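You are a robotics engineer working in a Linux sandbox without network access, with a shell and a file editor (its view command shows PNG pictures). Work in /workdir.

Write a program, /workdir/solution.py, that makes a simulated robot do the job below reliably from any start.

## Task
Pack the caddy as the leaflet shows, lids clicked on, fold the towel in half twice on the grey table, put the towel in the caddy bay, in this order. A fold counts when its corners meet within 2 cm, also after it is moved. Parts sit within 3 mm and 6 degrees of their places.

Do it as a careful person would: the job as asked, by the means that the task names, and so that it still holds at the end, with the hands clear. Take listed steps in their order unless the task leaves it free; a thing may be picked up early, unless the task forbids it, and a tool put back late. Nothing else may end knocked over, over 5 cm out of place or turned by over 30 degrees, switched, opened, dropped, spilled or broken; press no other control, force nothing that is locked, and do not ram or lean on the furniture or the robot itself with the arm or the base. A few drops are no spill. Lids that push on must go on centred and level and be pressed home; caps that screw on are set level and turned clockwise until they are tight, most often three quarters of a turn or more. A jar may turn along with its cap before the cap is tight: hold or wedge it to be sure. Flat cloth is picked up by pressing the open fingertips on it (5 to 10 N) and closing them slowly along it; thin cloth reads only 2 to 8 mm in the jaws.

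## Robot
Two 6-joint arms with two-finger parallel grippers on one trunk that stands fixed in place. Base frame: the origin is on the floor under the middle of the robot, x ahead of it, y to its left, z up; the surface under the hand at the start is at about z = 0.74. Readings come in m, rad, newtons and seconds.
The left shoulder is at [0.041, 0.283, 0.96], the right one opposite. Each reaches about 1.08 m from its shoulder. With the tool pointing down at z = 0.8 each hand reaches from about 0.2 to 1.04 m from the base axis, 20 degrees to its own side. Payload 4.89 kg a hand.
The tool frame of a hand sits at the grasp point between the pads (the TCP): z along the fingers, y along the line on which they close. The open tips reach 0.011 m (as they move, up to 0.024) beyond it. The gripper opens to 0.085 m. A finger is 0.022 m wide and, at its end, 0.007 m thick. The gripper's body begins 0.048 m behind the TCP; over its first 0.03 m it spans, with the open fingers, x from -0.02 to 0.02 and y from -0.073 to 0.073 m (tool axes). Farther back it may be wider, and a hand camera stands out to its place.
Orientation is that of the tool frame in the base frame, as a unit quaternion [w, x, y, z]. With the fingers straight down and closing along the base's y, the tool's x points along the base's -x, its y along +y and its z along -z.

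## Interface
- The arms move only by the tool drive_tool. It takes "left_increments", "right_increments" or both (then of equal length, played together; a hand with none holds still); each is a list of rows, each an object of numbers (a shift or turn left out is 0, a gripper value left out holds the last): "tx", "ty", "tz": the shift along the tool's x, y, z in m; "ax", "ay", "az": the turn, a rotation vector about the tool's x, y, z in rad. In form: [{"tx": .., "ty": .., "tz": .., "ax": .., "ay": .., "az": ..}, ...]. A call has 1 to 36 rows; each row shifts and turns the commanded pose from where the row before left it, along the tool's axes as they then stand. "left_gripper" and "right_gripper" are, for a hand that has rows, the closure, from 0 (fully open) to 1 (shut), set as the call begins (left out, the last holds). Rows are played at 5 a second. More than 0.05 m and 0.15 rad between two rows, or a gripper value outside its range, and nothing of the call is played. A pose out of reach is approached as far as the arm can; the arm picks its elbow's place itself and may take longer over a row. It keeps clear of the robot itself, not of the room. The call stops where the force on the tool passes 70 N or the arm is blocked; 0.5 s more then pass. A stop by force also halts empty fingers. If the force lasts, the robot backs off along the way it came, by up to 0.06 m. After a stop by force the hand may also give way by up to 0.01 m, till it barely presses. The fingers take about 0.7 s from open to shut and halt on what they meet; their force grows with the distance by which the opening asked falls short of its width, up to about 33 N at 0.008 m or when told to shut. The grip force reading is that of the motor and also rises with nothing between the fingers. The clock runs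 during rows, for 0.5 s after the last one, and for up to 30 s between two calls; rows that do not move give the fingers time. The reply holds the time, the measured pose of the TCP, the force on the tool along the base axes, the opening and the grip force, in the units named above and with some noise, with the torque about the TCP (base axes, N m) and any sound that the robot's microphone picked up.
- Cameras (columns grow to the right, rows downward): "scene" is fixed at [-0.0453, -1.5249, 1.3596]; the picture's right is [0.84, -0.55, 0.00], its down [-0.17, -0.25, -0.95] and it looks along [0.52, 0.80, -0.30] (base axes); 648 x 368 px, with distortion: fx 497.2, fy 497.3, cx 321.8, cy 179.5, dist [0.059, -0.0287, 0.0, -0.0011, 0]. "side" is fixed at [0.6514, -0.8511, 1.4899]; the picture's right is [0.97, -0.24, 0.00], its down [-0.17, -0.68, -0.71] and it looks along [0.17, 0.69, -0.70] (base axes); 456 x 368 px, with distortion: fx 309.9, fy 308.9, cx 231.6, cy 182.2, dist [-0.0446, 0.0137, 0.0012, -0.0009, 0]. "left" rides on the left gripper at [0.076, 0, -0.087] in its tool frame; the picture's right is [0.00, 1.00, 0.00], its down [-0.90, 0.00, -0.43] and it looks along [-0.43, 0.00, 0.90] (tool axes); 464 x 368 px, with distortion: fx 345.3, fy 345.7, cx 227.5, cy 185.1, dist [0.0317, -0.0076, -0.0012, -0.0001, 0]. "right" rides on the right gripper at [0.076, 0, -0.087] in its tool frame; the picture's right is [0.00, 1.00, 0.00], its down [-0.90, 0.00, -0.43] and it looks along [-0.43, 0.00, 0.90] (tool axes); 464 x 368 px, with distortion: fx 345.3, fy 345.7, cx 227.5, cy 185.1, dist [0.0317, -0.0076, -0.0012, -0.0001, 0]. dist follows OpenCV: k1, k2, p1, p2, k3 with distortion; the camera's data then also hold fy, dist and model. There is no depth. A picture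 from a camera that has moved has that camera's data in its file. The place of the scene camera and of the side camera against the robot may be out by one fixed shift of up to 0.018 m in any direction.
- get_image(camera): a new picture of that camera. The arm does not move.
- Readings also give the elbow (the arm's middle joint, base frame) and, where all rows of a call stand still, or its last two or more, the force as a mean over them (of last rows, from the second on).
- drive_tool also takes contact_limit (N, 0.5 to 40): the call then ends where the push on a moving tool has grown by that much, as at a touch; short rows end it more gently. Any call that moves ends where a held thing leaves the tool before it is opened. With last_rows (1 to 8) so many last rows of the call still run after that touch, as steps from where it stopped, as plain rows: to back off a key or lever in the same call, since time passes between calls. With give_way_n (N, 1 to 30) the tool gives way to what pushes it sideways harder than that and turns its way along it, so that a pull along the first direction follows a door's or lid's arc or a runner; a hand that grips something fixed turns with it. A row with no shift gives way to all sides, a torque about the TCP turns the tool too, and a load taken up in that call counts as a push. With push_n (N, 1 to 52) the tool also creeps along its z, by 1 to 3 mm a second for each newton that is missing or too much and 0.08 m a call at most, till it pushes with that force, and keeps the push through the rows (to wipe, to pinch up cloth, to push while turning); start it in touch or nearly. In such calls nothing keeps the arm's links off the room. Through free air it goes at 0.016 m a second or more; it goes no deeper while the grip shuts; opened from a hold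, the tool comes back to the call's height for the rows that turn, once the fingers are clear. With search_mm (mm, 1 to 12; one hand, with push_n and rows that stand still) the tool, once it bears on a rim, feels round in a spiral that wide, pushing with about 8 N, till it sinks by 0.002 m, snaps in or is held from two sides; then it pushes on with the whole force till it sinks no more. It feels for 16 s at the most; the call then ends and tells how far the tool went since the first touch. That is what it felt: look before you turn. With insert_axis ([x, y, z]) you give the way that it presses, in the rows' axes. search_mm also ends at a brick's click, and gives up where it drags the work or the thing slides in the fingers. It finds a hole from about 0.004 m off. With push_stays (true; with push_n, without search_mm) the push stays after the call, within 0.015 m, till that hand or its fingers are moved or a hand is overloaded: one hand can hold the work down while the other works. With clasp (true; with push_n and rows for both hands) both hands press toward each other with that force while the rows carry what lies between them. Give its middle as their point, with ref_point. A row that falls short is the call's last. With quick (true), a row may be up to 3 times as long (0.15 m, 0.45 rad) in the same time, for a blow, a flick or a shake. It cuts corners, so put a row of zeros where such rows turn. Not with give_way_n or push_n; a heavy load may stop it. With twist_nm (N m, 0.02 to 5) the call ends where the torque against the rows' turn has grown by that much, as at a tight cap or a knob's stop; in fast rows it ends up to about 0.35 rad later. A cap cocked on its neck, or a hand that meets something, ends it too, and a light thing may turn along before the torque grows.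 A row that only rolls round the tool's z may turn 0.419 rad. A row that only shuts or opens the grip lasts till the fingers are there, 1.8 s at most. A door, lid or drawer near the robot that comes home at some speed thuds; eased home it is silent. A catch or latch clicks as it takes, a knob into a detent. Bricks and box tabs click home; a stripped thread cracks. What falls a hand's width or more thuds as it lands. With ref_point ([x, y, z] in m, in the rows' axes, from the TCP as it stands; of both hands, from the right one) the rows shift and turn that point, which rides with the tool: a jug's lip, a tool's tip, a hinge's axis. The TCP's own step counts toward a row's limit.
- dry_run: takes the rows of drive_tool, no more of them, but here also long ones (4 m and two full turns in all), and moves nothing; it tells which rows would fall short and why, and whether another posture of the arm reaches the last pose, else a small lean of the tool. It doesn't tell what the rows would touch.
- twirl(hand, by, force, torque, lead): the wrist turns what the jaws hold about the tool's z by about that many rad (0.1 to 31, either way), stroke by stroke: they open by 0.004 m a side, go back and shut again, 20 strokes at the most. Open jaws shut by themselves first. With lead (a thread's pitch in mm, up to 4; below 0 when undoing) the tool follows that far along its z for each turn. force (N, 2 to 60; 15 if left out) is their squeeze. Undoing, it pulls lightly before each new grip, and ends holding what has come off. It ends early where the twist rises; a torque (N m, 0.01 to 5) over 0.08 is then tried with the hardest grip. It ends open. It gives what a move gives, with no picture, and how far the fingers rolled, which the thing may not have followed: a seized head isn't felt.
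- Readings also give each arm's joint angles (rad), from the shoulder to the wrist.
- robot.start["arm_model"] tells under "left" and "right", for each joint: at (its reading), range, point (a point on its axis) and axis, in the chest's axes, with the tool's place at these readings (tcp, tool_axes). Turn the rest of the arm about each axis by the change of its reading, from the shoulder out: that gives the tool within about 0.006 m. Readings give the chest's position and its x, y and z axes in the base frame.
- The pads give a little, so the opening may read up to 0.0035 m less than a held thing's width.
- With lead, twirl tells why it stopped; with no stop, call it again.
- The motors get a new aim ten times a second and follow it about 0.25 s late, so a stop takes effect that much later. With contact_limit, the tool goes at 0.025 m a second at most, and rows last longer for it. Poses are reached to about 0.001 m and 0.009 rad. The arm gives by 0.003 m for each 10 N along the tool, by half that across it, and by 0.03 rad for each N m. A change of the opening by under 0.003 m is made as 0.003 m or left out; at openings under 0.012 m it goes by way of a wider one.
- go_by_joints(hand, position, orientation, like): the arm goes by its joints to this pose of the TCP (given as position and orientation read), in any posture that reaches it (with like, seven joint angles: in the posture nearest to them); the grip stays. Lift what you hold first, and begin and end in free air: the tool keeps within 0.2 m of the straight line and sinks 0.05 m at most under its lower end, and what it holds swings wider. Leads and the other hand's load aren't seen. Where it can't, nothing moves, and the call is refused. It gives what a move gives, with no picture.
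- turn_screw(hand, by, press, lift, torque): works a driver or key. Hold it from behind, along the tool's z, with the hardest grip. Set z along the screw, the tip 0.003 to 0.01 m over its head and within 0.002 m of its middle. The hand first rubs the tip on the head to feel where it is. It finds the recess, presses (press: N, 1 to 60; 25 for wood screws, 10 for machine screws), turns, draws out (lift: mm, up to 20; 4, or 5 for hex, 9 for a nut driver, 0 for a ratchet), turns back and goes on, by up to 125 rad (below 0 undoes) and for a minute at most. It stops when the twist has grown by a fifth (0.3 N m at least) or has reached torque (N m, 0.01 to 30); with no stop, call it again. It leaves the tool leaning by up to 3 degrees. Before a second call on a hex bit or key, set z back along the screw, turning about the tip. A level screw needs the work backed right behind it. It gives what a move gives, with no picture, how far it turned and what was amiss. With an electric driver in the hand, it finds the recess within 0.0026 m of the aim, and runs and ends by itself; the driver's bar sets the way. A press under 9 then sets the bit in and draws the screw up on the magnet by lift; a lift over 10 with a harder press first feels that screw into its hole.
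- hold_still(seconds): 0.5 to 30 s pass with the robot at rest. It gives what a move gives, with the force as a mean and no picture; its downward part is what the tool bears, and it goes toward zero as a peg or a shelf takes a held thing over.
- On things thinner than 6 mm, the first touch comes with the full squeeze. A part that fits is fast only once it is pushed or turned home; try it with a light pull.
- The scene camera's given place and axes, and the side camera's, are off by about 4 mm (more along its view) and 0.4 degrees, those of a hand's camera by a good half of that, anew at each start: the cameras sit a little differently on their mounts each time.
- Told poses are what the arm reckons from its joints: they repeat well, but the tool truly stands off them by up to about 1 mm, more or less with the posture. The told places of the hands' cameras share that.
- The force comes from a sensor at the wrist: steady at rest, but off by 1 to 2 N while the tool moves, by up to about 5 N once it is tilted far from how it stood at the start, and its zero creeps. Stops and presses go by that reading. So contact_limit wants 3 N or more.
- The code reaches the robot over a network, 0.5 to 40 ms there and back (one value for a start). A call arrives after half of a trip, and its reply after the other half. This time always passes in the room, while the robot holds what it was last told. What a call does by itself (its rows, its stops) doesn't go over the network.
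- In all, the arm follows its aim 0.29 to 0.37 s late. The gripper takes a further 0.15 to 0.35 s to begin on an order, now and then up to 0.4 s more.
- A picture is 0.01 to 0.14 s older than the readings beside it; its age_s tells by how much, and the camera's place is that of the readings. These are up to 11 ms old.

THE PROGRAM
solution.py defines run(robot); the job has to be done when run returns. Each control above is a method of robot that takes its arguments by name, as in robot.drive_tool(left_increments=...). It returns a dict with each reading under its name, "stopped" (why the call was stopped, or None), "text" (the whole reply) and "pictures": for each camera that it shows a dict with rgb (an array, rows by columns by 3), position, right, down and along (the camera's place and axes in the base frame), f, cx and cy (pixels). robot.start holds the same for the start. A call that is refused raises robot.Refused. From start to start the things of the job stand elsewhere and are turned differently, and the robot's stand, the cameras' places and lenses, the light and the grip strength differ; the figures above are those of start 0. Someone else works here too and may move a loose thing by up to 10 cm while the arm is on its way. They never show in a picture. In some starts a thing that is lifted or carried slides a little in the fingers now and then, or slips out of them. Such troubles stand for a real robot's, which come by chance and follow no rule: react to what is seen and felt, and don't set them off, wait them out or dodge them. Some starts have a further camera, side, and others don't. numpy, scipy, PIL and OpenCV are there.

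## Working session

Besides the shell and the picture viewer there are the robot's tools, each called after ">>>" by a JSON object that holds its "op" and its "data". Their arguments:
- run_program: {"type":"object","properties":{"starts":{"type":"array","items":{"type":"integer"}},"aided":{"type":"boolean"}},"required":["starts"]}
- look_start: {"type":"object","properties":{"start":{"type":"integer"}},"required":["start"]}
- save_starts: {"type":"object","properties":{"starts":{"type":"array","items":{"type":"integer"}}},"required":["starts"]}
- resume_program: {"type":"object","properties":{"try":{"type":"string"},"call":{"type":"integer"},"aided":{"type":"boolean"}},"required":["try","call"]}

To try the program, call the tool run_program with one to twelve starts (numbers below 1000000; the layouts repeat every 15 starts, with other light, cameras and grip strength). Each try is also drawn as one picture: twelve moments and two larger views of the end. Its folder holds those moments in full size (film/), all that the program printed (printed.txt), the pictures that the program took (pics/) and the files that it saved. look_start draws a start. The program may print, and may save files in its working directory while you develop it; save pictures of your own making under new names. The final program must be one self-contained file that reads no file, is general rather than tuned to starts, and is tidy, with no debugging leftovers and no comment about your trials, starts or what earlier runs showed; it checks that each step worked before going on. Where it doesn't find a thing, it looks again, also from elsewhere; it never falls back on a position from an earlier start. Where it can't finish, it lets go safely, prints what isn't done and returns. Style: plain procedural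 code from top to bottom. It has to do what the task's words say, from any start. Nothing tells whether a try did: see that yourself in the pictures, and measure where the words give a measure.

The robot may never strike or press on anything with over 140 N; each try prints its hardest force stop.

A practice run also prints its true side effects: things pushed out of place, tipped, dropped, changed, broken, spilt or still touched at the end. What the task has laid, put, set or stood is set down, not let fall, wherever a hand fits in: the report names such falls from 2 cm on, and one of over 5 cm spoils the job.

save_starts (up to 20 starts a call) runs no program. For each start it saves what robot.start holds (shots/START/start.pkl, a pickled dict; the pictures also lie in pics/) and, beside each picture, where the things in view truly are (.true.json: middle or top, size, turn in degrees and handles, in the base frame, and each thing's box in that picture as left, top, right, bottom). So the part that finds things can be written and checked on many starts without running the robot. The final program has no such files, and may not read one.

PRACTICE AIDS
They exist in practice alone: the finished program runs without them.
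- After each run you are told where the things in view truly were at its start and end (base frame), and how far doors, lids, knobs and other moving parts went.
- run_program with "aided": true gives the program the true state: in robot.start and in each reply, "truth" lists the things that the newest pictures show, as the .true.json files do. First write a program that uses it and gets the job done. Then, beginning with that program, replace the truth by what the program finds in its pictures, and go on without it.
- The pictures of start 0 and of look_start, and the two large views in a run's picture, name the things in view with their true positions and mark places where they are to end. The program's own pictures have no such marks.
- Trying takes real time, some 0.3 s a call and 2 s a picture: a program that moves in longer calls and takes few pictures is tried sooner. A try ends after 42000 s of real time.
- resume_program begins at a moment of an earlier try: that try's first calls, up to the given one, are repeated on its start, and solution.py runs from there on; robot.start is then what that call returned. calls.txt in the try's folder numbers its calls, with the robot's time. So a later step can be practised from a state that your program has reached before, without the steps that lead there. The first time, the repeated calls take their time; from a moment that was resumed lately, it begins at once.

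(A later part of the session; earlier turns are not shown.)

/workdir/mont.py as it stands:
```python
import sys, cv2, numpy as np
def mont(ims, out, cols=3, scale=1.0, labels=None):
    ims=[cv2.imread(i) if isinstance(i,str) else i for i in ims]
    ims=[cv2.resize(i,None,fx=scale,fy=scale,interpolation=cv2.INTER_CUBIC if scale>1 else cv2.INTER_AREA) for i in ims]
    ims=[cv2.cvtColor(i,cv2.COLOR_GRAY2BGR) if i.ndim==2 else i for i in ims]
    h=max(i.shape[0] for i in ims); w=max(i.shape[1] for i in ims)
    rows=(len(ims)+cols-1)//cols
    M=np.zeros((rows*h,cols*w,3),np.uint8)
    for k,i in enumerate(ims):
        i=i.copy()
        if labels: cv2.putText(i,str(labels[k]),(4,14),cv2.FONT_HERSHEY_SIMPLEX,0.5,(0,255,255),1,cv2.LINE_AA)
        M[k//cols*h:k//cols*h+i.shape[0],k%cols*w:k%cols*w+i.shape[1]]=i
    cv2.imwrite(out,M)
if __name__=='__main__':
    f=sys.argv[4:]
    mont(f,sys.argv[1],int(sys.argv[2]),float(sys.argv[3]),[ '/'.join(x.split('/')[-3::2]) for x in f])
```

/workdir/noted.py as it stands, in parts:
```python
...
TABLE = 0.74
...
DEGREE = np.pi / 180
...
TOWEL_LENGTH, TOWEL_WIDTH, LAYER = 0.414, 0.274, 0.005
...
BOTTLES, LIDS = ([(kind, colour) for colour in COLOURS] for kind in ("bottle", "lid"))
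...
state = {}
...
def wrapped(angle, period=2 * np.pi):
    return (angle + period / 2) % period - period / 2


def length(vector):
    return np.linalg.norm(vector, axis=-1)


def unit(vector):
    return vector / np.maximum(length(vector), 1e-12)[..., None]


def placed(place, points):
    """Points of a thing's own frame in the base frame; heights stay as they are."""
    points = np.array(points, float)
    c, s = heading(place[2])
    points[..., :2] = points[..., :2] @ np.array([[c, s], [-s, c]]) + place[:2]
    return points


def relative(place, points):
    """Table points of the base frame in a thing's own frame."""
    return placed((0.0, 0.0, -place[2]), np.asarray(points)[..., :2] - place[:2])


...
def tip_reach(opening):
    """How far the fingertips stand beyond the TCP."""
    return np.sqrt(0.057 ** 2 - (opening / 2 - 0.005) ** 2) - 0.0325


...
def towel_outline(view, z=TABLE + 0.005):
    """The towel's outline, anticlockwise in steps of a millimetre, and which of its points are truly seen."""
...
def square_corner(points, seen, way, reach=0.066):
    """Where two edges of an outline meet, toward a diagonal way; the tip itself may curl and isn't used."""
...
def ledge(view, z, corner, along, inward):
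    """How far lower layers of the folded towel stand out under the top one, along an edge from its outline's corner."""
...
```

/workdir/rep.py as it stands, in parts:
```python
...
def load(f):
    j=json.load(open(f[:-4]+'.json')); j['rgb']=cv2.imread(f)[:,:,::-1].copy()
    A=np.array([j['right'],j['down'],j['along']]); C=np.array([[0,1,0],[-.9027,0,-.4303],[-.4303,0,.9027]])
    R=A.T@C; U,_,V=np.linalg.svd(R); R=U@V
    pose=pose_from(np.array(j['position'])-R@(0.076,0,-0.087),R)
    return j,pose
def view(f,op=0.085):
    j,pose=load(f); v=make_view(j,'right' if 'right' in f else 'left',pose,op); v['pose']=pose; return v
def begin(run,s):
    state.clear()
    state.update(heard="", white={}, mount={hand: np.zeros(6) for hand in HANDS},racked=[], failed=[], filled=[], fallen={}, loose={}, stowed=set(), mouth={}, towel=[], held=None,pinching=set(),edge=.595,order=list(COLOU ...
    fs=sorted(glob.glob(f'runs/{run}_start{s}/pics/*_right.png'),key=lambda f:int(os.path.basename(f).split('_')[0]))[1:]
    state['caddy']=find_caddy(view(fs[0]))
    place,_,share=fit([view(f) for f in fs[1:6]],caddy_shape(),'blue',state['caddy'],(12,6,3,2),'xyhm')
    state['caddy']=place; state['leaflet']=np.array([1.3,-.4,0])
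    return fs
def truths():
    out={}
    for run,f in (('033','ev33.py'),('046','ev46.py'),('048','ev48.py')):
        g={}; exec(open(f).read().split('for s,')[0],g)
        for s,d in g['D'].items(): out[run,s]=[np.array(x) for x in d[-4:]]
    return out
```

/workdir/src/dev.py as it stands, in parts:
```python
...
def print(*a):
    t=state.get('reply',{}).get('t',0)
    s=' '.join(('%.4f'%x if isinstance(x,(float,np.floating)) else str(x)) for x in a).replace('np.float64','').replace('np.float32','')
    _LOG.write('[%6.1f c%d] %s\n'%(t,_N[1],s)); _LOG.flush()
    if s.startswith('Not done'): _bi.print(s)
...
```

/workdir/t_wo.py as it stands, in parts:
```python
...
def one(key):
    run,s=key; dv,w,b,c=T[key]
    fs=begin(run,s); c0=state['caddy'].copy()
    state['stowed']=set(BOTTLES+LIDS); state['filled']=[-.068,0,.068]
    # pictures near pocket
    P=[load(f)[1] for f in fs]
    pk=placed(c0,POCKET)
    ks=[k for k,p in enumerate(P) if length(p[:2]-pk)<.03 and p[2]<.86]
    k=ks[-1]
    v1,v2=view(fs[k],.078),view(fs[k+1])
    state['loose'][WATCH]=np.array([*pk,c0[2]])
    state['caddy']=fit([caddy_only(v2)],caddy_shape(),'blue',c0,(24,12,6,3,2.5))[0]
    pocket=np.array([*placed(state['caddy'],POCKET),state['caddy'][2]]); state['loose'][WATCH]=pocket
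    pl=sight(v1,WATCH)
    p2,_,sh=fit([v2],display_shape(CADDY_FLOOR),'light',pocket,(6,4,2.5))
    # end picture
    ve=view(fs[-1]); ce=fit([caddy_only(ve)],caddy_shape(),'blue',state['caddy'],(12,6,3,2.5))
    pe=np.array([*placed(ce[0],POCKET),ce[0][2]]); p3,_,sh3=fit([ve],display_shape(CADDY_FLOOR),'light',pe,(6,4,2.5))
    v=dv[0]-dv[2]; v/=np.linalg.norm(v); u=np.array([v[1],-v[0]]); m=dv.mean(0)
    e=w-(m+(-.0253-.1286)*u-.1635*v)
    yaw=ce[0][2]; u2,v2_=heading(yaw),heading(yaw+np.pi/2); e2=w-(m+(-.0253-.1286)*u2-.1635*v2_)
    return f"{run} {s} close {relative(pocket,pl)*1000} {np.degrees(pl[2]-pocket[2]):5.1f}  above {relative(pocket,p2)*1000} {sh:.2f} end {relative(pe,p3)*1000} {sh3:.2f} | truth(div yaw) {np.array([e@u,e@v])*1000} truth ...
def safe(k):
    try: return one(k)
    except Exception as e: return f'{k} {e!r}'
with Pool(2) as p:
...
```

```bash
cd /workdir && cat > t_to.py <<'EOF'
exec(open('rep.py').read())
from multiprocessing import Pool
T=truths()
def measure(v,folds,facing=0.0,z=TABLE+LAYER):
    points, seen = towel_outline(v, z)
    frame = (0.0, 0.0, facing + wrapped(cv2.minAreaRect(points.astype(np.float32))[2] * DEGREE - facing, np.pi / 2))
    corners = placed(frame, [square_corner(relative(frame, points), seen, way) for way in ((-1, -1), (1, -1), (1, 1), (-1, 1))])
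    sides = length(corners - np.roll(corners, -1, 0))
    ways = unit(corners[[1, 3]] - corners[0])
    led = [ledge(v, z, corners[0], *pair) for pair in (ways, ways[::-1])]
    ways3 = unit(corners[[2, 0]] - corners[3])
    led3 = [ledge(v, z, corners[3], *pair) for pair in (ways3, ways3[::-1])]
    return corners,sides,np.array(led),np.array(led3)
def one(key):
    run,s=key; dv,w,b,c=T[key]
    try: fs=begin(run,s)
    except TypeError:
        fs=sorted(glob.glob(f'runs/{run}_start{s}/pics/*_right.png'),key=lambda f:int(os.path.basename(f).split('_')[0]))[1:]
        state['caddy']=np.array([.733,-.45,0.01])
    state['stowed']=set(BOTTLES+LIDS); state['filled']=[-.068,0,.068]
    P=[load(f)[1] for f in fs]
    k24=[k for k,p in enumerate(P) if abs(p[0]-.625)<.01 and abs(p[2]-(TABLE+.24+tip_reach(.004)))<.004]
    k20=[k for k,p in enumerate(P) if abs(p[0]-.625)<.01 and abs(p[2]-(TABLE+.2+tip_reach(.004)))<.004]
    n=1 if run=='033' else 2
    ks=k24[-n:]+k20[-1:]+list(range(k20[-1]+1,len(fs)))
    v=dv[0]-dv[2]; v/=np.linalg.norm(v); u=np.array([v[1],-v[0]]); o=c[np.argsort(c[:,2])]; d=(o[1:,:2]-o[0,:2])@np.array([u,v]).T*1000
    out=f'{run} {s} '; I=lambda a:str(np.round(np.asarray(a)*1000).astype(int)).replace('  ',' ')
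    keep=[]
    for j,k in enumerate(ks):
        vw=view(fs[k]); keep.append(fs[k])
        try:
            if j<n: cs,sd,l,l3=measure(vw,1); out+=f'| F1 w{I(sd[[3,1]])} lR{I(l)} lL{I(l3)} '
            elif j==n: cs,sd,l,l3=measure(vw,2); out+=f'| F2 w{I(sd[[3,1]])} l{I(l)} '
            else: cs,sd,l,l3=measure(vw,2,state['caddy'][2]+np.pi/2,TABLE+4*LAYER); out+=f'| B w{I(sd[[3]])} l{I(l)} '
        except Trouble as e: out+='| ? '
    dd=c[:,None]-c
    return out+f'|| {np.round(d).astype(int).tolist()} xy {1000*np.linalg.norm(dd[...,:2],axis=-1).max():.0f}',keep
def safe(k):
    try: return one(k)
    except Exception as e: return f'{k} {e!r}',[]
with Pool(2) as p:
    R=p.map(safe,list(T))
for r,_ in R: print(r)
pickle.dump({k:f for k,(_,f) in zip(T,R)},open('/tmp/towelpics.pkl','wb'))
EOF
time OMP_NUM_THREADS=1 python3 t_to.py
```

```text
033 144 | F1 w[279 282] lR[1 0] lL[0 0] | F2 w[139 151] l[3 8] | B w[130] l[3 2] || [[-3, -3], [-2, -7], [0, -5]] xy 7
033 145 | F1 w[280 282] lR[0 2] lL[2 0] | F2 w[136 149] l[2 6] | B w[128] l[2 0] || [[-1, 3], [-1, -9], [-2, -1]] xy 12
033 146 | F1 w[280 283] lR[2 0] lL[0 2] | F2 w[139 152] l[5 3] | B w[130] l[6 0] || [[-3, -5], [-2, 2], [-2, 1]] xy 7
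033 147 | F1 w[280 282] lR[0 4] lL[3 0] | F2 w[137 148] l[ 0 10] | B w[129] l[3 0] || [[-1, 0], [-6, -6], [-4, 7]] xy 13
033 148 | F1 w[279 281] lR[1 0] lL[0 0] | F2 w[138 149] l[3 8] | B w[131] l[5 4] || [[-2, -1], [-2, -6], [-4, -1]] xy 6
033 149 | F1 w[282 282] lR[0 9] lL[3 4] | F2 w[139 145] l[ 2 10] | B w[133] l[6 4] || [[2, 13], [-1, 6], [-1, 6]] xy 13
033 150 | F1 w[279 282] lR[0 3] lL[0 1] | F2 w[138 149] l[3 6] | B w[131] l[4 2] || [[-3, -4], [-5, -8], [-2, -1]] xy 9
033 151 | F1 w[281 283] lR[0 4] lL[0 5] | F2 w[136 151] l[4 9] | B w[133] l[7 2] || [[-2, 5], [-4, 2], [-5, 4]] xy 6
033 153 | F1 w[280 282] lR[1 3] lL[0 3] | F2 w[137 152] l[3 6] | B w[130] l[2 5] || [[-2, -1], [-2, -8], [-4, 0]] xy 8
033 154 | F1 w[279 281] lR[0 1] lL[1 0] | F2 w[136 147] l[1 7] | B w[127] l[2 3] || [[-1, 2], [-5, -2], [-3, 8]] xy 10
033 155 | F1 w[281 282] lR[2 0] lL[0 3] | F2 w[138 147] l[3 8] | B w[130] l[5 5] || [[-8, -3], [-11, 0], [-4, 4]] xy 11
046 156 | F1 w[278 280] lR[0 1] lL[3 6] | F1 w[278 280] lR[0 1] lL[0 4] | F2 w[138 151] l[2 8] | B w[133] l[6 0] | B w[133] l[5 1] | B w[134] l[5 1] || [[-1, 3], [-4, 0], [-5, 1]] xy 5
046 157 | F1 w[279 282] lR[1 3] lL[0 0] | F1 w[279 283] lR[2 2] lL[0 5] | F2 w[140 153] l[4 2] | B w[132] l[4 2] | B w[132] l[3 4] | B w[133] l[4 1] || [[0, 5], [0, -6], [3, -9]] xy 14
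046 158 | F1 w[280 282] lR[3 1] lL[0 1] | F1 w[282 284] lR[4 0] lL[0 4] | F2 w[139 152] l[2 0] | B w[128] l[6 3] | B w[127] l[5 2] | B w[128] l[4 2] || [[-7, 0], [-11, -2], [-6, -1]] xy 11
046 159 | F1 w[279 281] lR[3 1] lL[0 3] | F1 w[281 283] lR[4 0] lL[0 6] | F2 w[141 152] l[7 0] | B w[131] l[8 2] | B w[131] l[6 0] | B w[128] l[4 0] || [[-5, -1], [-11, -5], [-5, -9]] xy 12
046 160 | F1 w[280 281] lR[2 1] lL[0 2] | F1 w[280 282] lR[1 1] lL[0 6] | F2 w[138 150] l[3 7] | B w[134] l[7 4] | B w[135] l[7 2] | B w[133] l[7 1] || [[-3, 0], [-4, -6], [-4, -4]] xy 7
046 161 | F1 w[279 282] lR[3 0] lL[0 1] | F1 w[280 282] lR[3 0] lL[0 0] | F2 w[138 151] l[5 9] | B w[132] l[8 3] | B w[131] l[7 4] | B w[131] l[6 5] || [[-6, -5], [-11, -7], [-6, -3]] xy 13
046 162 | F1 w[279 282] lR[1 2] lL[0 2] | F1 w[280 282] lR[2 2] lL[0 4] | F2 w[139 146] l[6 6] | B w[132] l[6 2] | B w[133] l[6 2] | B w[133] l[6 4] || [[-1, -2], [-10, 0], [-4, 2]] xy 10
046 163 | F1 w[275 277] lR[1 0] lL[0 0] | F1 w[274 276] lR[0 0] lL[0 0] | F2 w[134 144] l[ 2 10] | B w[125] l[2 0] | B w[126] l[3 0] | B w[127] l[1 1] || [[0, 2], [-5, -7], [-3, -8]] xy 10
046 165 | F1 w[279 280] lR[1 0] lL[0 0] | F1 w[280 281] lR[2 0] lL[0 0] | F2 w[138 149] l[3 7] | B w[134] l[6 0] | B w[133] l[6 0] | B w[135] l[6 1] || [[-3, -3], [2, -4], [0, -2]] xy 5
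046 166 | F1 w[279 280] lR[5 4] lL[3 0] | F1 w[279 280] lR[5 3] lL[3 0] | F2 w[140 148] l[1 5] | B w[135] l[12 0] | B w[135] l[11 1] | B w[135] l[12 1] || [[-5, 2], [3, 8], [-4, 4]] xy 11
046 167 | F1 w[281 282] lR[2 0] lL[0 1] | F1 w[282 283] lR[1 0] lL[0 4] | F2 w[138 150] l[5 8] | B w[132] l[8 1] | B w[131] l[7 1] | B w[132] l[6 1] || [[-5, -5], [-7, -9], [-8, -4]] xy 11
048 168 | F1 w[279 282] lR[2 1] lL[0 0] | F1 w[281 284] lR[3 1] lL[0 3] | F2 w[138 145] l[1 9] | B w[132] l[6 8] | B w[133] l[6 6] | B w[133] l[8 8] || [[-3, -3], [-4, -5], [-7, 3]] xy 9
048 169 | F1 w[280 282] lR[0 0] lL[0 0] | F1 w[280 282] lR[2 0] lL[0 0] | F2 w[139 150] l[4 6] | B w[132] l[5 1] | B w[134] l[5 0] | B w[135] l[6 1] || [[-3, -5], [-1, -8], [-5, -14]] xy 15
048 170 | F1 w[284 282] lR[3 4] lL[0 8] | F1 w[286 284] lR[3 2] lL[ 0 10] | F2 w[142 151] l[12 2] | B w[132] l[14 1] | B w[132] l[15 0] | B w[132] l[14 0] || [[-7, 2], [-20, 10], [-20, 0]] xy 22
048 171 | F1 w[279 282] lR[0 1] lL[2 0] | F1 w[279 282] lR[0 1] lL[0 0] | F2 w[139 145] l[4 5] | B w[136] l[11 7] | B w[135] l[10 5] | B w[135] l[10 4] || [[-2, -1], [-8, 1], [-10, 2]] xy 10
048 172 | F1 w[280 281] lR[0 1] lL[2 0] | F1 w[280 282] lR[0 1] lL[0 0] | F2 w[138 148] l[3 6] | B w[128] l[4 3] | B w[130] l[2 3] | B w[129] l[3 3] || [[-3, 1], [-1, -7], [1, -3]] xy 8
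048 173 | F1 w[280 280] lR[0 3] lL[3 6] | F1 w[279 281] lR[2 2] lL[0 8] | F2 w[139 146] l[2 6] | B w[130] l[5 1] | B w[130] l[5 2] | B w[130] l[6 1] || [[-3, 4], [-2, 5], [-4, -6]] xy 11
048 174 | F1 w[279 281] lR[3 0] lL[0 0] | F1 w[281 281] lR[3 0] lL[0 0] | F2 w[139 149] l[2 8] | B w[131] l[4 0] | B w[132] l[3 1] | B w[132] l[4 0] || [[-6, -6], [2, -11], [0, -8]] xy 11
048 175 | F1 w[279 282] lR[0 1] lL[0 1] | F1 w[279 282] lR[0 0] lL[0 0] | F2 w[137 149] l[4 6] | B w[131] l[7 1] | B w[131] l[6 1] | B w[132] l[7 0] || [[-1, 2], [-7, -6], [-8, -11]] xy 15
048 176 | F1 w[281 283] lR[3 0] lL[0 0] | F1 w[282 283] lR[2 0] lL[0 0] | F2 w[138 148] l[6 8] | B w[134] l[8 5] | B w[135] l[8 4] | B w[134] l[8 5] || [[-3, -4], [-27, 34], [-13, 4]] xy 45
048 177 | F1 w[279 282] lR[0 0] lL[0 0] | F1 w[280 282] lR[0 0] lL[0 0] | F2 w[138 149] l[ 2 10] | B w[134] l[ 8 10] | B w[134] l[ 8 10] | B w[133] l[ 8 10] || [[3, -3], [-8, 0], [-5, 8]] xy 13
048 178 | F1 w[279 281] lR[0 1] lL[2 1] | F1 w[279 281] lR[1 1] lL[0 1] | F2 w[138 150] l[4 9] | B w[134] l[11 1] | B w[134] l[10 2] | B w[133] l[7 0] || [[-1, 4], [-9, 1], [-3, -1]] xy 9
048 179 | F1 w[279 281] lR[2 0] lL[0 1] | F1 w[279 282] lR[2 0] lL[0 6] | F2 w[138 150] l[4 1] | B w[131] l[12 1] | B w[130] l[10 1] | B w[131] l[10 1] || [[-6, -6], [-21, -3], [-14, -1]] xy 21
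real	0m42.861s
user	1m1.812s
sys	0m4.352s
```

```bash
cd /workdir && cat > t_to2.py <<'EOF'
import pickle,os,glob,cv2
from mont import mont
F=pickle.load(open('/tmp/towelpics.pkl','rb'))
for k,fs in F.items():
    n=[int(os.path.basename(f).split('_')[0]) for f in fs]
    print(k,n[0],[b-a for a,b in zip(n,n[1:])])
ims=[];lab=[]
for s in (170,176,179,175):
    fs=F['048',s]
    for f in (fs[1],fs[2],fs[3]):
        ims.append(f); lab.append(f[5:])
mont(ims,'v/e48b.png',3,1.15,lab)
EOF
python3 t_to2.py
```

```text
('033', 144) 561 [26, 11]
('033', 145) 630 [26, 12]
('033', 146) 499 [33, 12]
('033', 147) 387 [26, 12]
('033', 148) 508 [26, 12]
('033', 149) 441 [27, 12]
('033', 150) 431 [27, 12]
('033', 151) 467 [26, 12]
('033', 153) 441 [27, 11]
('033', 154) 423 [27, 12]
('033', 155) 499 [26, 12]
('046', 156) 561 [14, 33, 12, 5, 5]
('046', 157) 455 [13, 26, 12, 5, 5]
('046', 158) 732 [13, 26, 11, 6, 5]
('046', 159) 454 [13, 26, 12, 5, 5]
('046', 160) 453 [13, 26, 12, 5, 6]
('046', 161) 500 [13, 26, 11, 6, 5]
('046', 162) 473 [12, 34, 12, 5, 5]
('046', 163) 418 [13, 26, 12, 6, 5]
('046', 165) 398 [13, 26, 12, 5, 5]
('046', 166) 445 [12, 27, 11, 6, 5]
('046', 167) 442 [12, 27, 11, 6, 5]
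('048', 168) 450 [13, 26, 12, 5, 6]
('048', 169) 456 [13, 26, 12, 5, 6]
('048', 170) 660 [13, 33, 12, 5, 5]
('048', 171) 460 [12, 34, 12, 5, 5]
('048', 172) 463 [13, 26, 12, 5, 5]
('048', 173) 492 [14, 26, 12, 5, 5]
('048', 174) 441 [13, 26, 12, 5, 6]
('048', 175) 440 [14, 26, 12, 5, 6]
('048', 176) 438 [13, 33, 12, 5, 6]
('048', 177) 437 [13, 26, 12, 5, 5]
('048', 178) 568 [13, 26, 11, 6, 5]
('048', 179) 564 [14, 26, 11, 5, 6]
```

View /workdir/v/e48b.png

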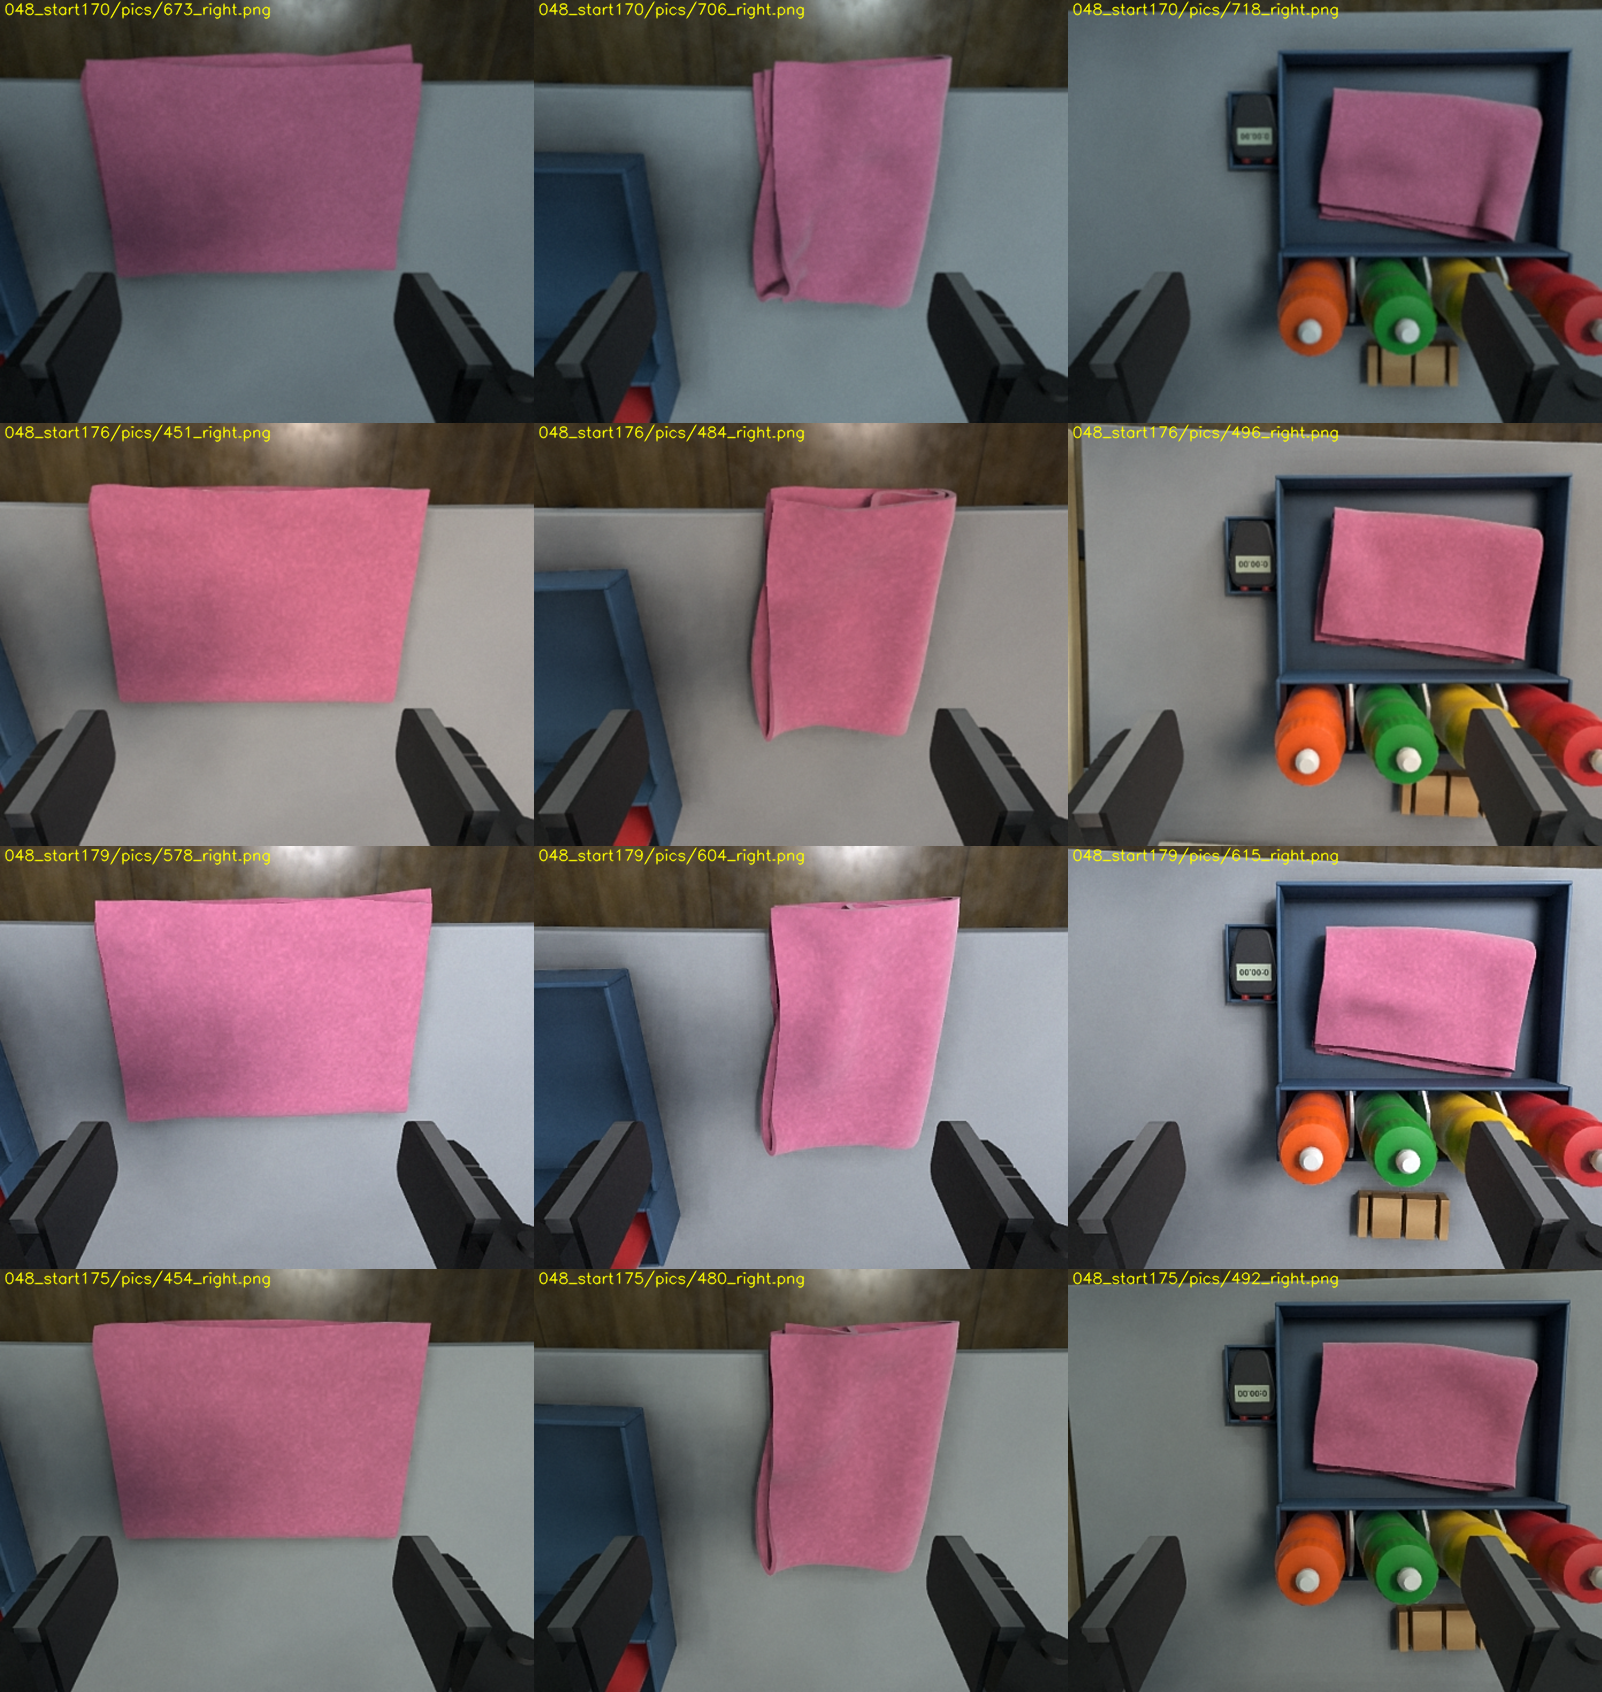

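```bash
cd /workdir && grep -n "0.00525\|inset += " src_bak_0*/e_towel.py; for r in 019 020 021 022 024 026 033; do echo == $r; sed -n '/^def second_fold/,/goals = /p' src_bak_$r/e_towel.py | head -24; done | head -190; ls runs | sed 's/_start.*//' | uniq -c | tr '\n' ' '
```

```text
src_bak_024/e_towel.py:354:    if reading("left", "opening") > 0.00525:
src_bak_024/e_towel.py:356:        inset += 0.016
src_bak_026/e_towel.py:375:    if reading("left", "opening") > 0.00525:
src_bak_026/e_towel.py:377:        inset += 0.016
src_bak_033/e_towel.py:375:    if reading("left", "opening") > 0.00525:
src_bak_033/e_towel.py:377:        inset += 0.016
src_bak_046/e_towel.py:388:    if reading("left", "opening") > 0.00525:
src_bak_046/e_towel.py:390:        inset += 0.016
src_bak_047/e_towel.py:388:    if reading("left", "opening") > 0.00525:
src_bak_047/e_towel.py:390:        inset += 0.016
src_bak_048/e_towel.py:388:    if reading("left", "opening") > 0.00525:
src_bak_048/e_towel.py:390:        inset += 0.016
== 019
def second_fold(corners):
    """Turn the left half of the folded towel over onto the right half, like a page."""
    near_right, far_right, far_left, near_left = corners
    leftward, away = unit(near_left - near_right), unit(far_left - near_left)
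    inset, depth = V["inset2"], 0.022
    move("right", over("right", 0.3))
    take_hem({"left": near_left - inset * leftward}, {"left": np.pi / 2}, 0.07)
    if V["bend"] is not None:
        crimp("left", V["bend"] * DEGREE)
        peek("bent")
    for bite in (0.04, 0.046, 0.052):
        pinch("right", far_left - depth * away, -leftward, 0.0, bite, 0.006)
        if reading("right", "opening") > 0.0055:
            break
        unpinch(["right"], opening=bite + 0.025)
    else:
        raise Trouble("can't pinch both layers of the towel")
    goals = {"left": holding_hem(near_right + (inset + 0.007) * leftward - 0.002 * away, -np.pi / 2, 2),
== 020
def second_fold(corners):
    """Turn the left half of the folded towel over onto the right half, like a page."""
    near_right, far_right, far_left, near_left = corners
    leftward, away = unit(near_left - near_right), unit(far_left - near_left)
    inset, depth = V["inset2"], 0.022
    move("right", over("right", 0.3))
    take_hem({"left": near_left - inset * leftward}, {"left": np.pi / 2}, 0.07)
    if V["bend"] is not None:
        crimp("left", V["bend"] * DEGREE)
        peek("bent")
    for bite in (0.04, 0.046, 0.052):
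        pinch("right", far_left - depth * away, -leftward, 0.0, bite, 0.006)
        if reading("right", "opening") > 0.0055:
            break
        unpinch(["right"], opening=bite + 0.025)
    else:
        raise Trouble("can't pinch both layers of the towel")
    goals = {"left": holding_hem(near_right + (inset + 0.007) * leftward - 0.002 * away, -np.pi / 2, 2),
== 021
def second_fold(corners):
    """Turn the left half of the folded towel over onto the right half, like a page."""
    near_right, far_right, far_left, near_left = corners
    leftward, away = unit(near_left - near_right), unit(far_left - near_left)
    inset, depth = V["inset2"], 0.022
    move("right", over("right", 0.3))
    take_hem({"left": near_left - inset * leftward}, {"left": np.pi / 2}, 0.07)
    if V["bend"] is not None:
        crimp("left", V["bend"] * DEGREE)
        peek("bent")
    for bite in (0.04, 0.046, 0.052):
        pinch("right", far_left - depth * away, -leftward, 0.0, bite, 0.006)
        if reading("right", "opening") > 0.0055:
            break
        unpinch(["right"], opening=bite + 0.025)
    else:
        raise Trouble("can't pinch both layers of the towel")
    goals = {"left": holding_hem(near_right + (inset + 0.007) * leftward - 0.002 * away, -np.pi / 2, 2),
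== 022
def second_fold(corners):
    """Turn the left half of the folded towel over onto the right half, like a page."""
    near_right, far_right, far_left, near_left = corners
    leftward, away = unit(near_left - near_right), unit(far_left - near_left)
    inset, depth = 0.024, 0.022
    move("right", over("right", 0.3))
    take_hem({"left": near_left - inset * leftward}, {"left": np.pi / 2}, 0.07)
    for bite in (0.04, 0.046, 0.052):
        pinch("right", far_left - depth * away, -leftward, 0.0, bite, 0.006)
        if reading("right", "opening") > 0.0055:
            break
        unpinch(["right"], opening=bite + 0.025)
    else:
        raise Trouble("can't pinch both layers of the towel")
    goals = {"left": holding_hem(near_right + (inset + 0.008) * leftward - 0.004 * away, -np.pi / 2, 2),
== 024
def second_fold(corners):
    """Turn the left half of the folded towel over onto the right half, like a page."""
    near_right, far_right, far_left, near_left = corners
    leftward, away = unit(near_left - near_right), unit(far_left - near_left)
    inset, depth = INSET(), 0.022
    move("right", over("right", 0.3))
    take_hem({"left": near_left - inset * leftward}, {"left": np.pi / 2}, 0.07)
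    if reading("left", "opening") > 0.00525:
        leave_hem(["left"])
        inset += 0.016
        take_hem({"left": near_left - inset * leftward}, {"left": np.pi / 2}, 0.07)
    for bite in (0.04, 0.046, 0.052):
        pinch("right", far_left - depth * away, -leftward, 0.0, bite, 0.006)
        if reading("right", "opening") > 0.0055:
            break
        unpinch(["right"], opening=bite + 0.025)
    else:
        raise Trouble("can't pinch both layers of the towel")
    goals = {"left": holding_hem(near_right + (inset + 0.008) * leftward - 0.004 * away, -np.pi / 2, 2),
== 026
def second_fold(corners):
    """Turn the left half of the folded towel over onto the right half, like a page."""
    near_right, far_right, far_left, near_left = corners
    leftward, away = unit(near_left - near_right), unit(far_left - near_left)
    inset, depth = 0.036, 0.022
    move("right", over("right", 0.3))
    take_hem({"left": near_left - inset * leftward}, {"left": np.pi / 2}, 0.07)
    if reading("left", "opening") > 0.00525:
        leave_hem(["left"])
        inset += 0.016
        take_hem({"left": near_left - inset * leftward}, {"left": np.pi / 2}, 0.07)
    for bite in (0.04, 0.046, 0.052):
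        pinch("right", far_left - depth * away, -leftward, 0.0, bite, 0.006)
        if reading("right", "opening") > 0.0055:
            break
        unpinch(["right"], opening=bite + 0.025)
    else:
        raise Trouble("can't pinch both layers of the towel")
    goals = {"left": holding_hem(near_right + (inset + 0.008) * leftward - 0.004 * away, -np.pi / 2, 2),
== 033
def second_fold(corners):
    """Turn the left half of the folded towel over onto the right half, like a page."""
    near_right, far_right, far_left, near_left = corners
    leftward, away = unit(near_left - near_right), unit(far_left - near_left)
    inset, depth = 0.036, 0.022
    move("right", over("right", 0.3))
    take_hem({"left": near_left - inset * leftward}, {"left": np.pi / 2}, 0.07)
    if reading("left", "opening") > 0.00525:
        leave_hem(["left"])
        inset += 0.016
        take_hem({"left": near_left - inset * leftward}, {"left": np.pi / 2}, 0.07)
    for bite in (0.04, 0.046, 0.052):
        pinch("right", far_left - depth * away, -leftward, 0.0, bite, 0.006)
        if reading("right", "opening") > 0.0055:
            break
        unpinch(["right"], opening=bite + 0.025)
    else:
        raise Trouble("can't pinch both layers of the towel")
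    goals = {"left": holding_hem(near_right + (inset + 0.008) * leftward - 0.004 * away, -np.pi / 2, 2),
      1 002       4 003       4 005      12 006      12 007      12 008      12 009       1 010       1 011      12 012       1 013      12 014      12 015      12 016      12 017       1 018      12 019       1 020      12 021      12 022       1 023      12 024      12 025      12 026       1 027       1 028       1 029       1 030       1 031       1 032      12 033       1 034      12 035       1 036       1 037      12 038      12 039       1 040       1 041       1 042      12 043      12 044      12 045      12 046       1 047      12 048 
```

```bash
cd /workdir && ls -d runs/02[1246]_* runs/04[345]_* | tr '\n' ' '; echo; f=$(ls -d runs/024_* | head -1); tail -40 $f/printed.txt | cut -c1-220; echo; cat src/dev.py; f=$(ls -d runs/045_* | head -1); tail -40 $f/printed.txt | cut -c1-220; cat src/x20.py src/x19.py
```

```text
runs/021_start84 runs/021_start85 runs/021_start86 runs/021_start87 runs/021_start88 runs/021_start89 runs/021_start90 runs/021_start91 runs/021_start92 runs/021_start93 runs/021_start94 runs/021_start95 runs/022_start100 runs/022_start101 runs/022_start102 runs/022_start103 runs/022_start104 runs/022_start105 runs/022_start106 runs/022_start107 runs/022_start96 runs/022_start97 runs/022_start98 runs/022_start99 runs/024_start108 runs/024_start109 runs/024_start110 runs/024_start111 runs/024_start112 runs/024_start113 runs/024_start114 runs/024_start115 runs/024_start116 runs/024_start117 runs/024_start118 runs/024_start119 runs/026_start132 runs/026_start133 runs/026_start134 runs/026_start135 runs/026_start136 runs/026_start137 runs/026_start138 runs/026_start139 runs/026_start140 runs/026_start141 runs/026_start142 runs/026_start143 runs/043_start123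 runs/043_start124 runs/043_start16 runs/043_start18 runs/043_start19 runs/043_start3 runs/043_start33 runs/043_start4 runs/043_start48 runs/043_start49 runs/043_start63 runs/043_start64 runs/044_start123 runs/044_start124 runs/044_start144 runs/044_start146 runs/044_start149 runs/044_start152 runs/044_start153 runs/044_start18 runs/044_start33 runs/044_start48 runs/044_start49 runs/044_start64 runs/045_start121 runs/045_start123 runs/045_start124 runs/045_start16 runs/045_start18 runs/045_start19 runs/045_start3 runs/045_start33 runs/045_start4 runs/045_start48 runs/045_start49 runs/045_start64 



# ======== development only
import pickle as _pk, time as _time, sys as _sys, builtins as _bi
np.set_printoptions(precision=4, suppress=True, linewidth=200)
_LOG=open('log.txt','w'); _N=[0,0]
def print(*a):
    t=state.get('reply',{}).get('t',0)
    s=' '.join(('%.4f'%x if isinstance(x,(float,np.floating)) else str(x)) for x in a).replace('np.float64','').replace('np.float32','')
    _LOG.write('[%6.1f c%d] %s\n'%(t,_N[1],s)); _LOG.flush()
    if s.startswith('Not done'): _bi.print(s)
note=print
def _stack(): 
    f=_sys._getframe(2); o=[]
    while f and f.f_code.co_name!='run':
        if f.f_code.co_name not in('w','attempt','move_hands','follow','drive','<lambda>','stow_next'): o.append(f.f_code.co_name)
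        f=f.f_back
    return '<'.join(o[:4])
class _R:
    def __init__(s,r): s.r=r; s.start=r.start; s.Refused=r.Refused
    def drive_tool(s,**k):
        _N[1]+=1; r=s.r.drive_tool(**k)
        ex=[l for l in r['text'].split('\n') if not l.startswith(('left','right','chest','t:'))]
        ex=[l[:260] for l in ex if 'changed by as much as was asked' not in l]
        if ex: state['reply']=r; print('   !',_stack(),ex)
        return r
    def get_image(s,camera):
        _N[1]+=1; r=s.r.get_image(camera=camera); _N[0]+=1
        tag=_stack().split('<'); tag=tag[1] if tag[0]=='look' and len(tag)>1 else tag[0]
        st={k:v for k,v in state.items() if k not in('robot','reply')}
        _pk.dump((r['pictures'][camera],r.get('truth'),{k:v for k,v in state['reply'].items() if k not in('pictures','truth')},st),open('%03d_%s_%s.pkl'%(_N[1],camera,tag),'wb'))
        state['truth']=r.get('truth')
        return r
    def __getattr__(s,n): return getattr(s.r,n)
def _trace(n,show=True):
    f=globals()[n]
    def w(*a,**k):
        r=f(*a,**k)
        print(n,*[x for x in a if isinstance(x,(str,tuple,float))],'->',r if show else '')
        return r
    w.__name__=n; globals()[n]=w
for _n in ('find_caddy','find_rack','find_dividers','read_leaflet','pick','sight'): _trace(_n)
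_cal=calibrate
def calibrate():
    _cal(); print('calibrated',state['caddy'],state['mount']['right']*1000,'edge',state['edge'])
_run=run
def run(robot):
    t=_time.time()
    try: _run(_R(robot))
    except Exception:
        import traceback; print(traceback.format_exc()); raise
    finally: print('wall',_time.time()-t)
def peek(tag,own=()):
    if 'truth' not in state['robot'].start: return
    idle=[h for h in HANDS if tips_of(h)[0]<0.6 and tips_of(h)[2]>0.95 and h not in state['pinching']]
    t=[]
    for cam in list(own)+idle[:1]+['scene']:
        _N[1]+=1; r=state['robot'].r.get_image(camera=cam)
        cv2.imwrite('%03d_%s_%s.png'%(_N[1],cam,tag.replace(' ','')),r['pictures'][cam]['rgb'][:,:,::-1] if cam=='scene' else r['pictures'][cam]['rgb'][::-1,::-1,::-1])
        t=[x for x in r['truth'] if x['name']=='towel']
        if t and (cam not in own or idle==[] and cam=='x' or cam==own[-1] and tag!='clasped'): break
    if t:
        c=np.array(t[0]['own_corners']); d=np.round(1000*length(c[:,None]-c)[np.triu_indices(4,1)]).astype(int)
        print('PEEK',tag,np.round(1000*(c-[0,0,TABLE])).astype(int).tolist(),'d',d.tolist(),'open',t[0]['lies_open'],'top',round(1000*(t[0]['top_z']-TABLE)),'tips',[np.round(1000*(tips_of(h)-[0,0,TABLE])).astype(int).tolist() for h in HANDS if h in state['pinching']])
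    else: print('PEEK',tag,'not seen')

_drv=drive
CAP=[1500]
def drive(*a,**k):
    if state['reply'].get('t',0)>CAP[0]: print('CAP reached'); raise SystemExit
    return _drv(*a,**k)
_dt=fold_and_stow
def fold_and_stow():
    print('PACKED'); CAP[0]=state['reply']['t']+900
    try: _dt()
    except SystemExit: pass

def _run(robot):
    state.clear()
    state.update(robot=robot, reply=robot.start, heard="", white={'right':np.array([0.9424,1.0111,1.0464],np.float32)},
                 mount={'left':np.zeros(6),'right':np.array([2.2251,1.6068,2.8955,2.3315,-1.5611,1.3414])/1000},
                 racked=[], failed=[], filled=[-PITCH,0.0,PITCH], fallen={LIDS[0]:np.array([.87,-.14,.8])}, loose={WATCH:np.array([.973,-.443,143*DEGREE])}, stowed=set(BOTTLES+LIDS[1:]),
                 mouth={c:np.zeros(2) for c in COLOURS}, towel=[], held=None, pinching=set(), order=list(COLOURS), edge=.595,
                 caddy=np.array([0.722,-0.3095,0.0372]), rack=np.array([.964,-.314,0]), leaflet=np.array([1.078,-.3847,.0349]))
    CAP[0]=robot.start['t']+330
    try:
        refind_caddy()
        state['mouth']['red']=bottle_offset(view_from(pose_at((*placed(state['caddy'],(0.1,0.07)),1.03),state['caddy'][2])),'red'); print('mouth',state['mouth']['red'])
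        attempt(stow_next,LIDS); print('LID DONE')
    except Trouble as t: print('STOPPED',t)
    except SystemExit: pass

_V={0.6669:(0,0),0.4625:(0,1),0.2742:(0,1),0.4373:(0,0),0.5694:(1,0),0.0199:(1,1),0.0939:(1,0),0.7426:(1,1),0.5858:(2,0),0.633:(2,1),0.399:(2,0),0.3614:(2,1)}
def bay_press(tip,cover,force):
    caddy=state['caddy']
    spot=placed((*tip,caddy[2]),(0.0105-cover/np.sqrt(2),-0.007+cover/np.sqrt(2)))
    at=lambda h: cloth_pose('right',spot,h,caddy[2],15*DEGREE*heading(caddy[2]),0.0)
    move('right',at(0.12),at(0.06),opening=0.0,rest=2)
    feel('right',at(0.008),force,0.004)
    note('BAYPRESS',cover,force,'tips z',tips_of('right')[2]-TABLE,reading('right','force'))
    peek('pressing')
    move('right',at(0.07),step=0.02,rest=2)
    view_from(pose_at((*placed(caddy, (0.095, -0.09)), 1.06), caddy[2], -20 * DEGREE))
    peek('pressed',['right'])
_stow=stow_towel
def stow_towel(corners):
    if state['variant']==1:
        x=min(corners[0][0]+0.01,state['edge']-0.004)-0.007
        at=lambda h: cloth_pose('right',(x,corners[0][1]+0.008),h,-np.pi/2,opening=0.0)
        alone('right',at(0.12),at(0.05),opening=0.0)
        feel('right',at(-0.004),8.0,0.004)
        note('EDGEPRESS',corners[0],tips_of('right'),reading('right','force'))
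        peek('edging')
        move('right',shifted(at(0.0),(-0.012,0,0)),shifted(at(0.06),(-0.012,0,0)),step=0.02)
        view=survey("right", (state['edge']+0.03, state['middle'] - 0.12), 0.2)
        peek('edged',['right'])
        corners=folded_corners(view,2)
    try: _stow(corners)
    except Trouble as t: print('STOW',t)
    caddy=state['caddy']
    seq=[((0.012,15),(0.007,30),(0.003,30)),((0.008,25),(0.004,25),(0.012,35))][state['seq']]
    for cover,force in seq:
        c=folded_corners(look('right'), 2, caddy[2] + np.pi / 2, TABLE + 4 * LAYER)
        note('SEEN',c[0])
        bay_press(c[0],cover,force)
    raise SystemExit
_sec=second_fold
def second_fold(corners):
    if state['variant']==2:
        hem=corners[3]+(-0.011,-0.01)
        move("right", over("right", 0.3))
        take_hem({'left':hem},{'left':np.pi/2},0.07)
        tips=hem+(HEM_DEPTH,0.0)
        start=pose_of('left')
        haul({'left':[cloth_pose('left',tips+(0.006,0.0),0.012,np.pi/2,(-5*DEGREE,0.0))]},0.02,1)
        peek('pitched')
        haul({'left':[start]},0.02,1)
        leave_hem(['left'])
        view=survey("right", (state['edge']+0.03, state['middle']), 0.24)
        peek('creased',['right'])
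        corners=folded_corners(view,1)
    _sec(corners)
def _run(robot):
    state.clear()
    state.update(robot=robot, reply=robot.start, heard="", white={}, mount={hand: np.zeros(6) for hand in HANDS},
                 racked=[], failed=[], filled=[], fallen={}, loose={}, stowed=set(), mouth={}, towel=[], held=None,
                 pinching=set())
    key=round(float(robot.start['pictures']['scene']['position'][0]),4)
    state['variant'],state['seq']=_V[key]
    try:
        take_stock()
        print('PACKED variant',state['variant'],state['seq']); CAP[0]=370; _dt()
    except Trouble as t: print('STOPPED',t)
    except SystemExit: pass
```

```bash
cd /workdir && cat > t_hold.py <<'EOF'
import glob,re,os,ast,numpy as np
for d in sorted(glob.glob('runs/0[1-4][0-9]_*')):
    run=os.path.basename(d)[:3]
    if run not in ('019','020','021','022','024','025','026','035','043','044','045'): continue
    f=d+'/log.txt'
    if not os.path.exists(f):
        g=glob.glob(d+'/**/log.txt',recursive=True)
        if not g: continue
        f=g[0]
    L=open(f).read().split('\n')
    # each second fold: lone-left holdings before a two hand holding, then following PEEKs
    out=[];cur=[]
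    for i,l in enumerate(L):
        if 'rectangle' in l:
            m=re.findall(r'-?\d+\.\d*',l.split('rectangle')[1]); w=float(m[1])
            led=l.split('ledges')[1].split('angle')[0] if 'ledges' in l else ''
            if w>0.2: cur=[]
            else:
                pk=[x for x in L[i-3:i+40] if 'PEEK' in x and ('under' in x or 'end' in x or 'pressed' in x)]
                s=''
                if pk and 'not seen' not in pk[0]:
                    c=np.array(ast.literal_eval(re.search(r'\[\[.*?\]\]',pk[0]).group(0))); o=c[np.argsort(c[:,2])]; s=pk[0].split('PEEK')[1].split()[0]+str((o[1:]-o[0]).tolist())
                if cur: out.append((cur,led,s))
                cur=[]
        m=re.search(r"holding \[\('left', (0\.\d+)[^()]*(\([^()]*\))?[^()]*\)\]$",l)
        if m and 'right' not in l: cur.append(round(float(m.group(1))*1e4))
    for o in out: print(os.path.basename(d),*o)
EOF
python3 t_hold.py | cut -c1-200; ls runs/024_start108 | head; 
```

```text
003_right_view_from.pkl
005_right_calibrate.pkl
007_right_calibrate.pkl
009_right_calibrate.pkl
011_right_calibrate.pkl
013_right_calibrate.pkl
015_right_view_from.pkl
017_right_view_from.pkl
019_right_view_from.pkl
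021_right_view_from.pkl
```

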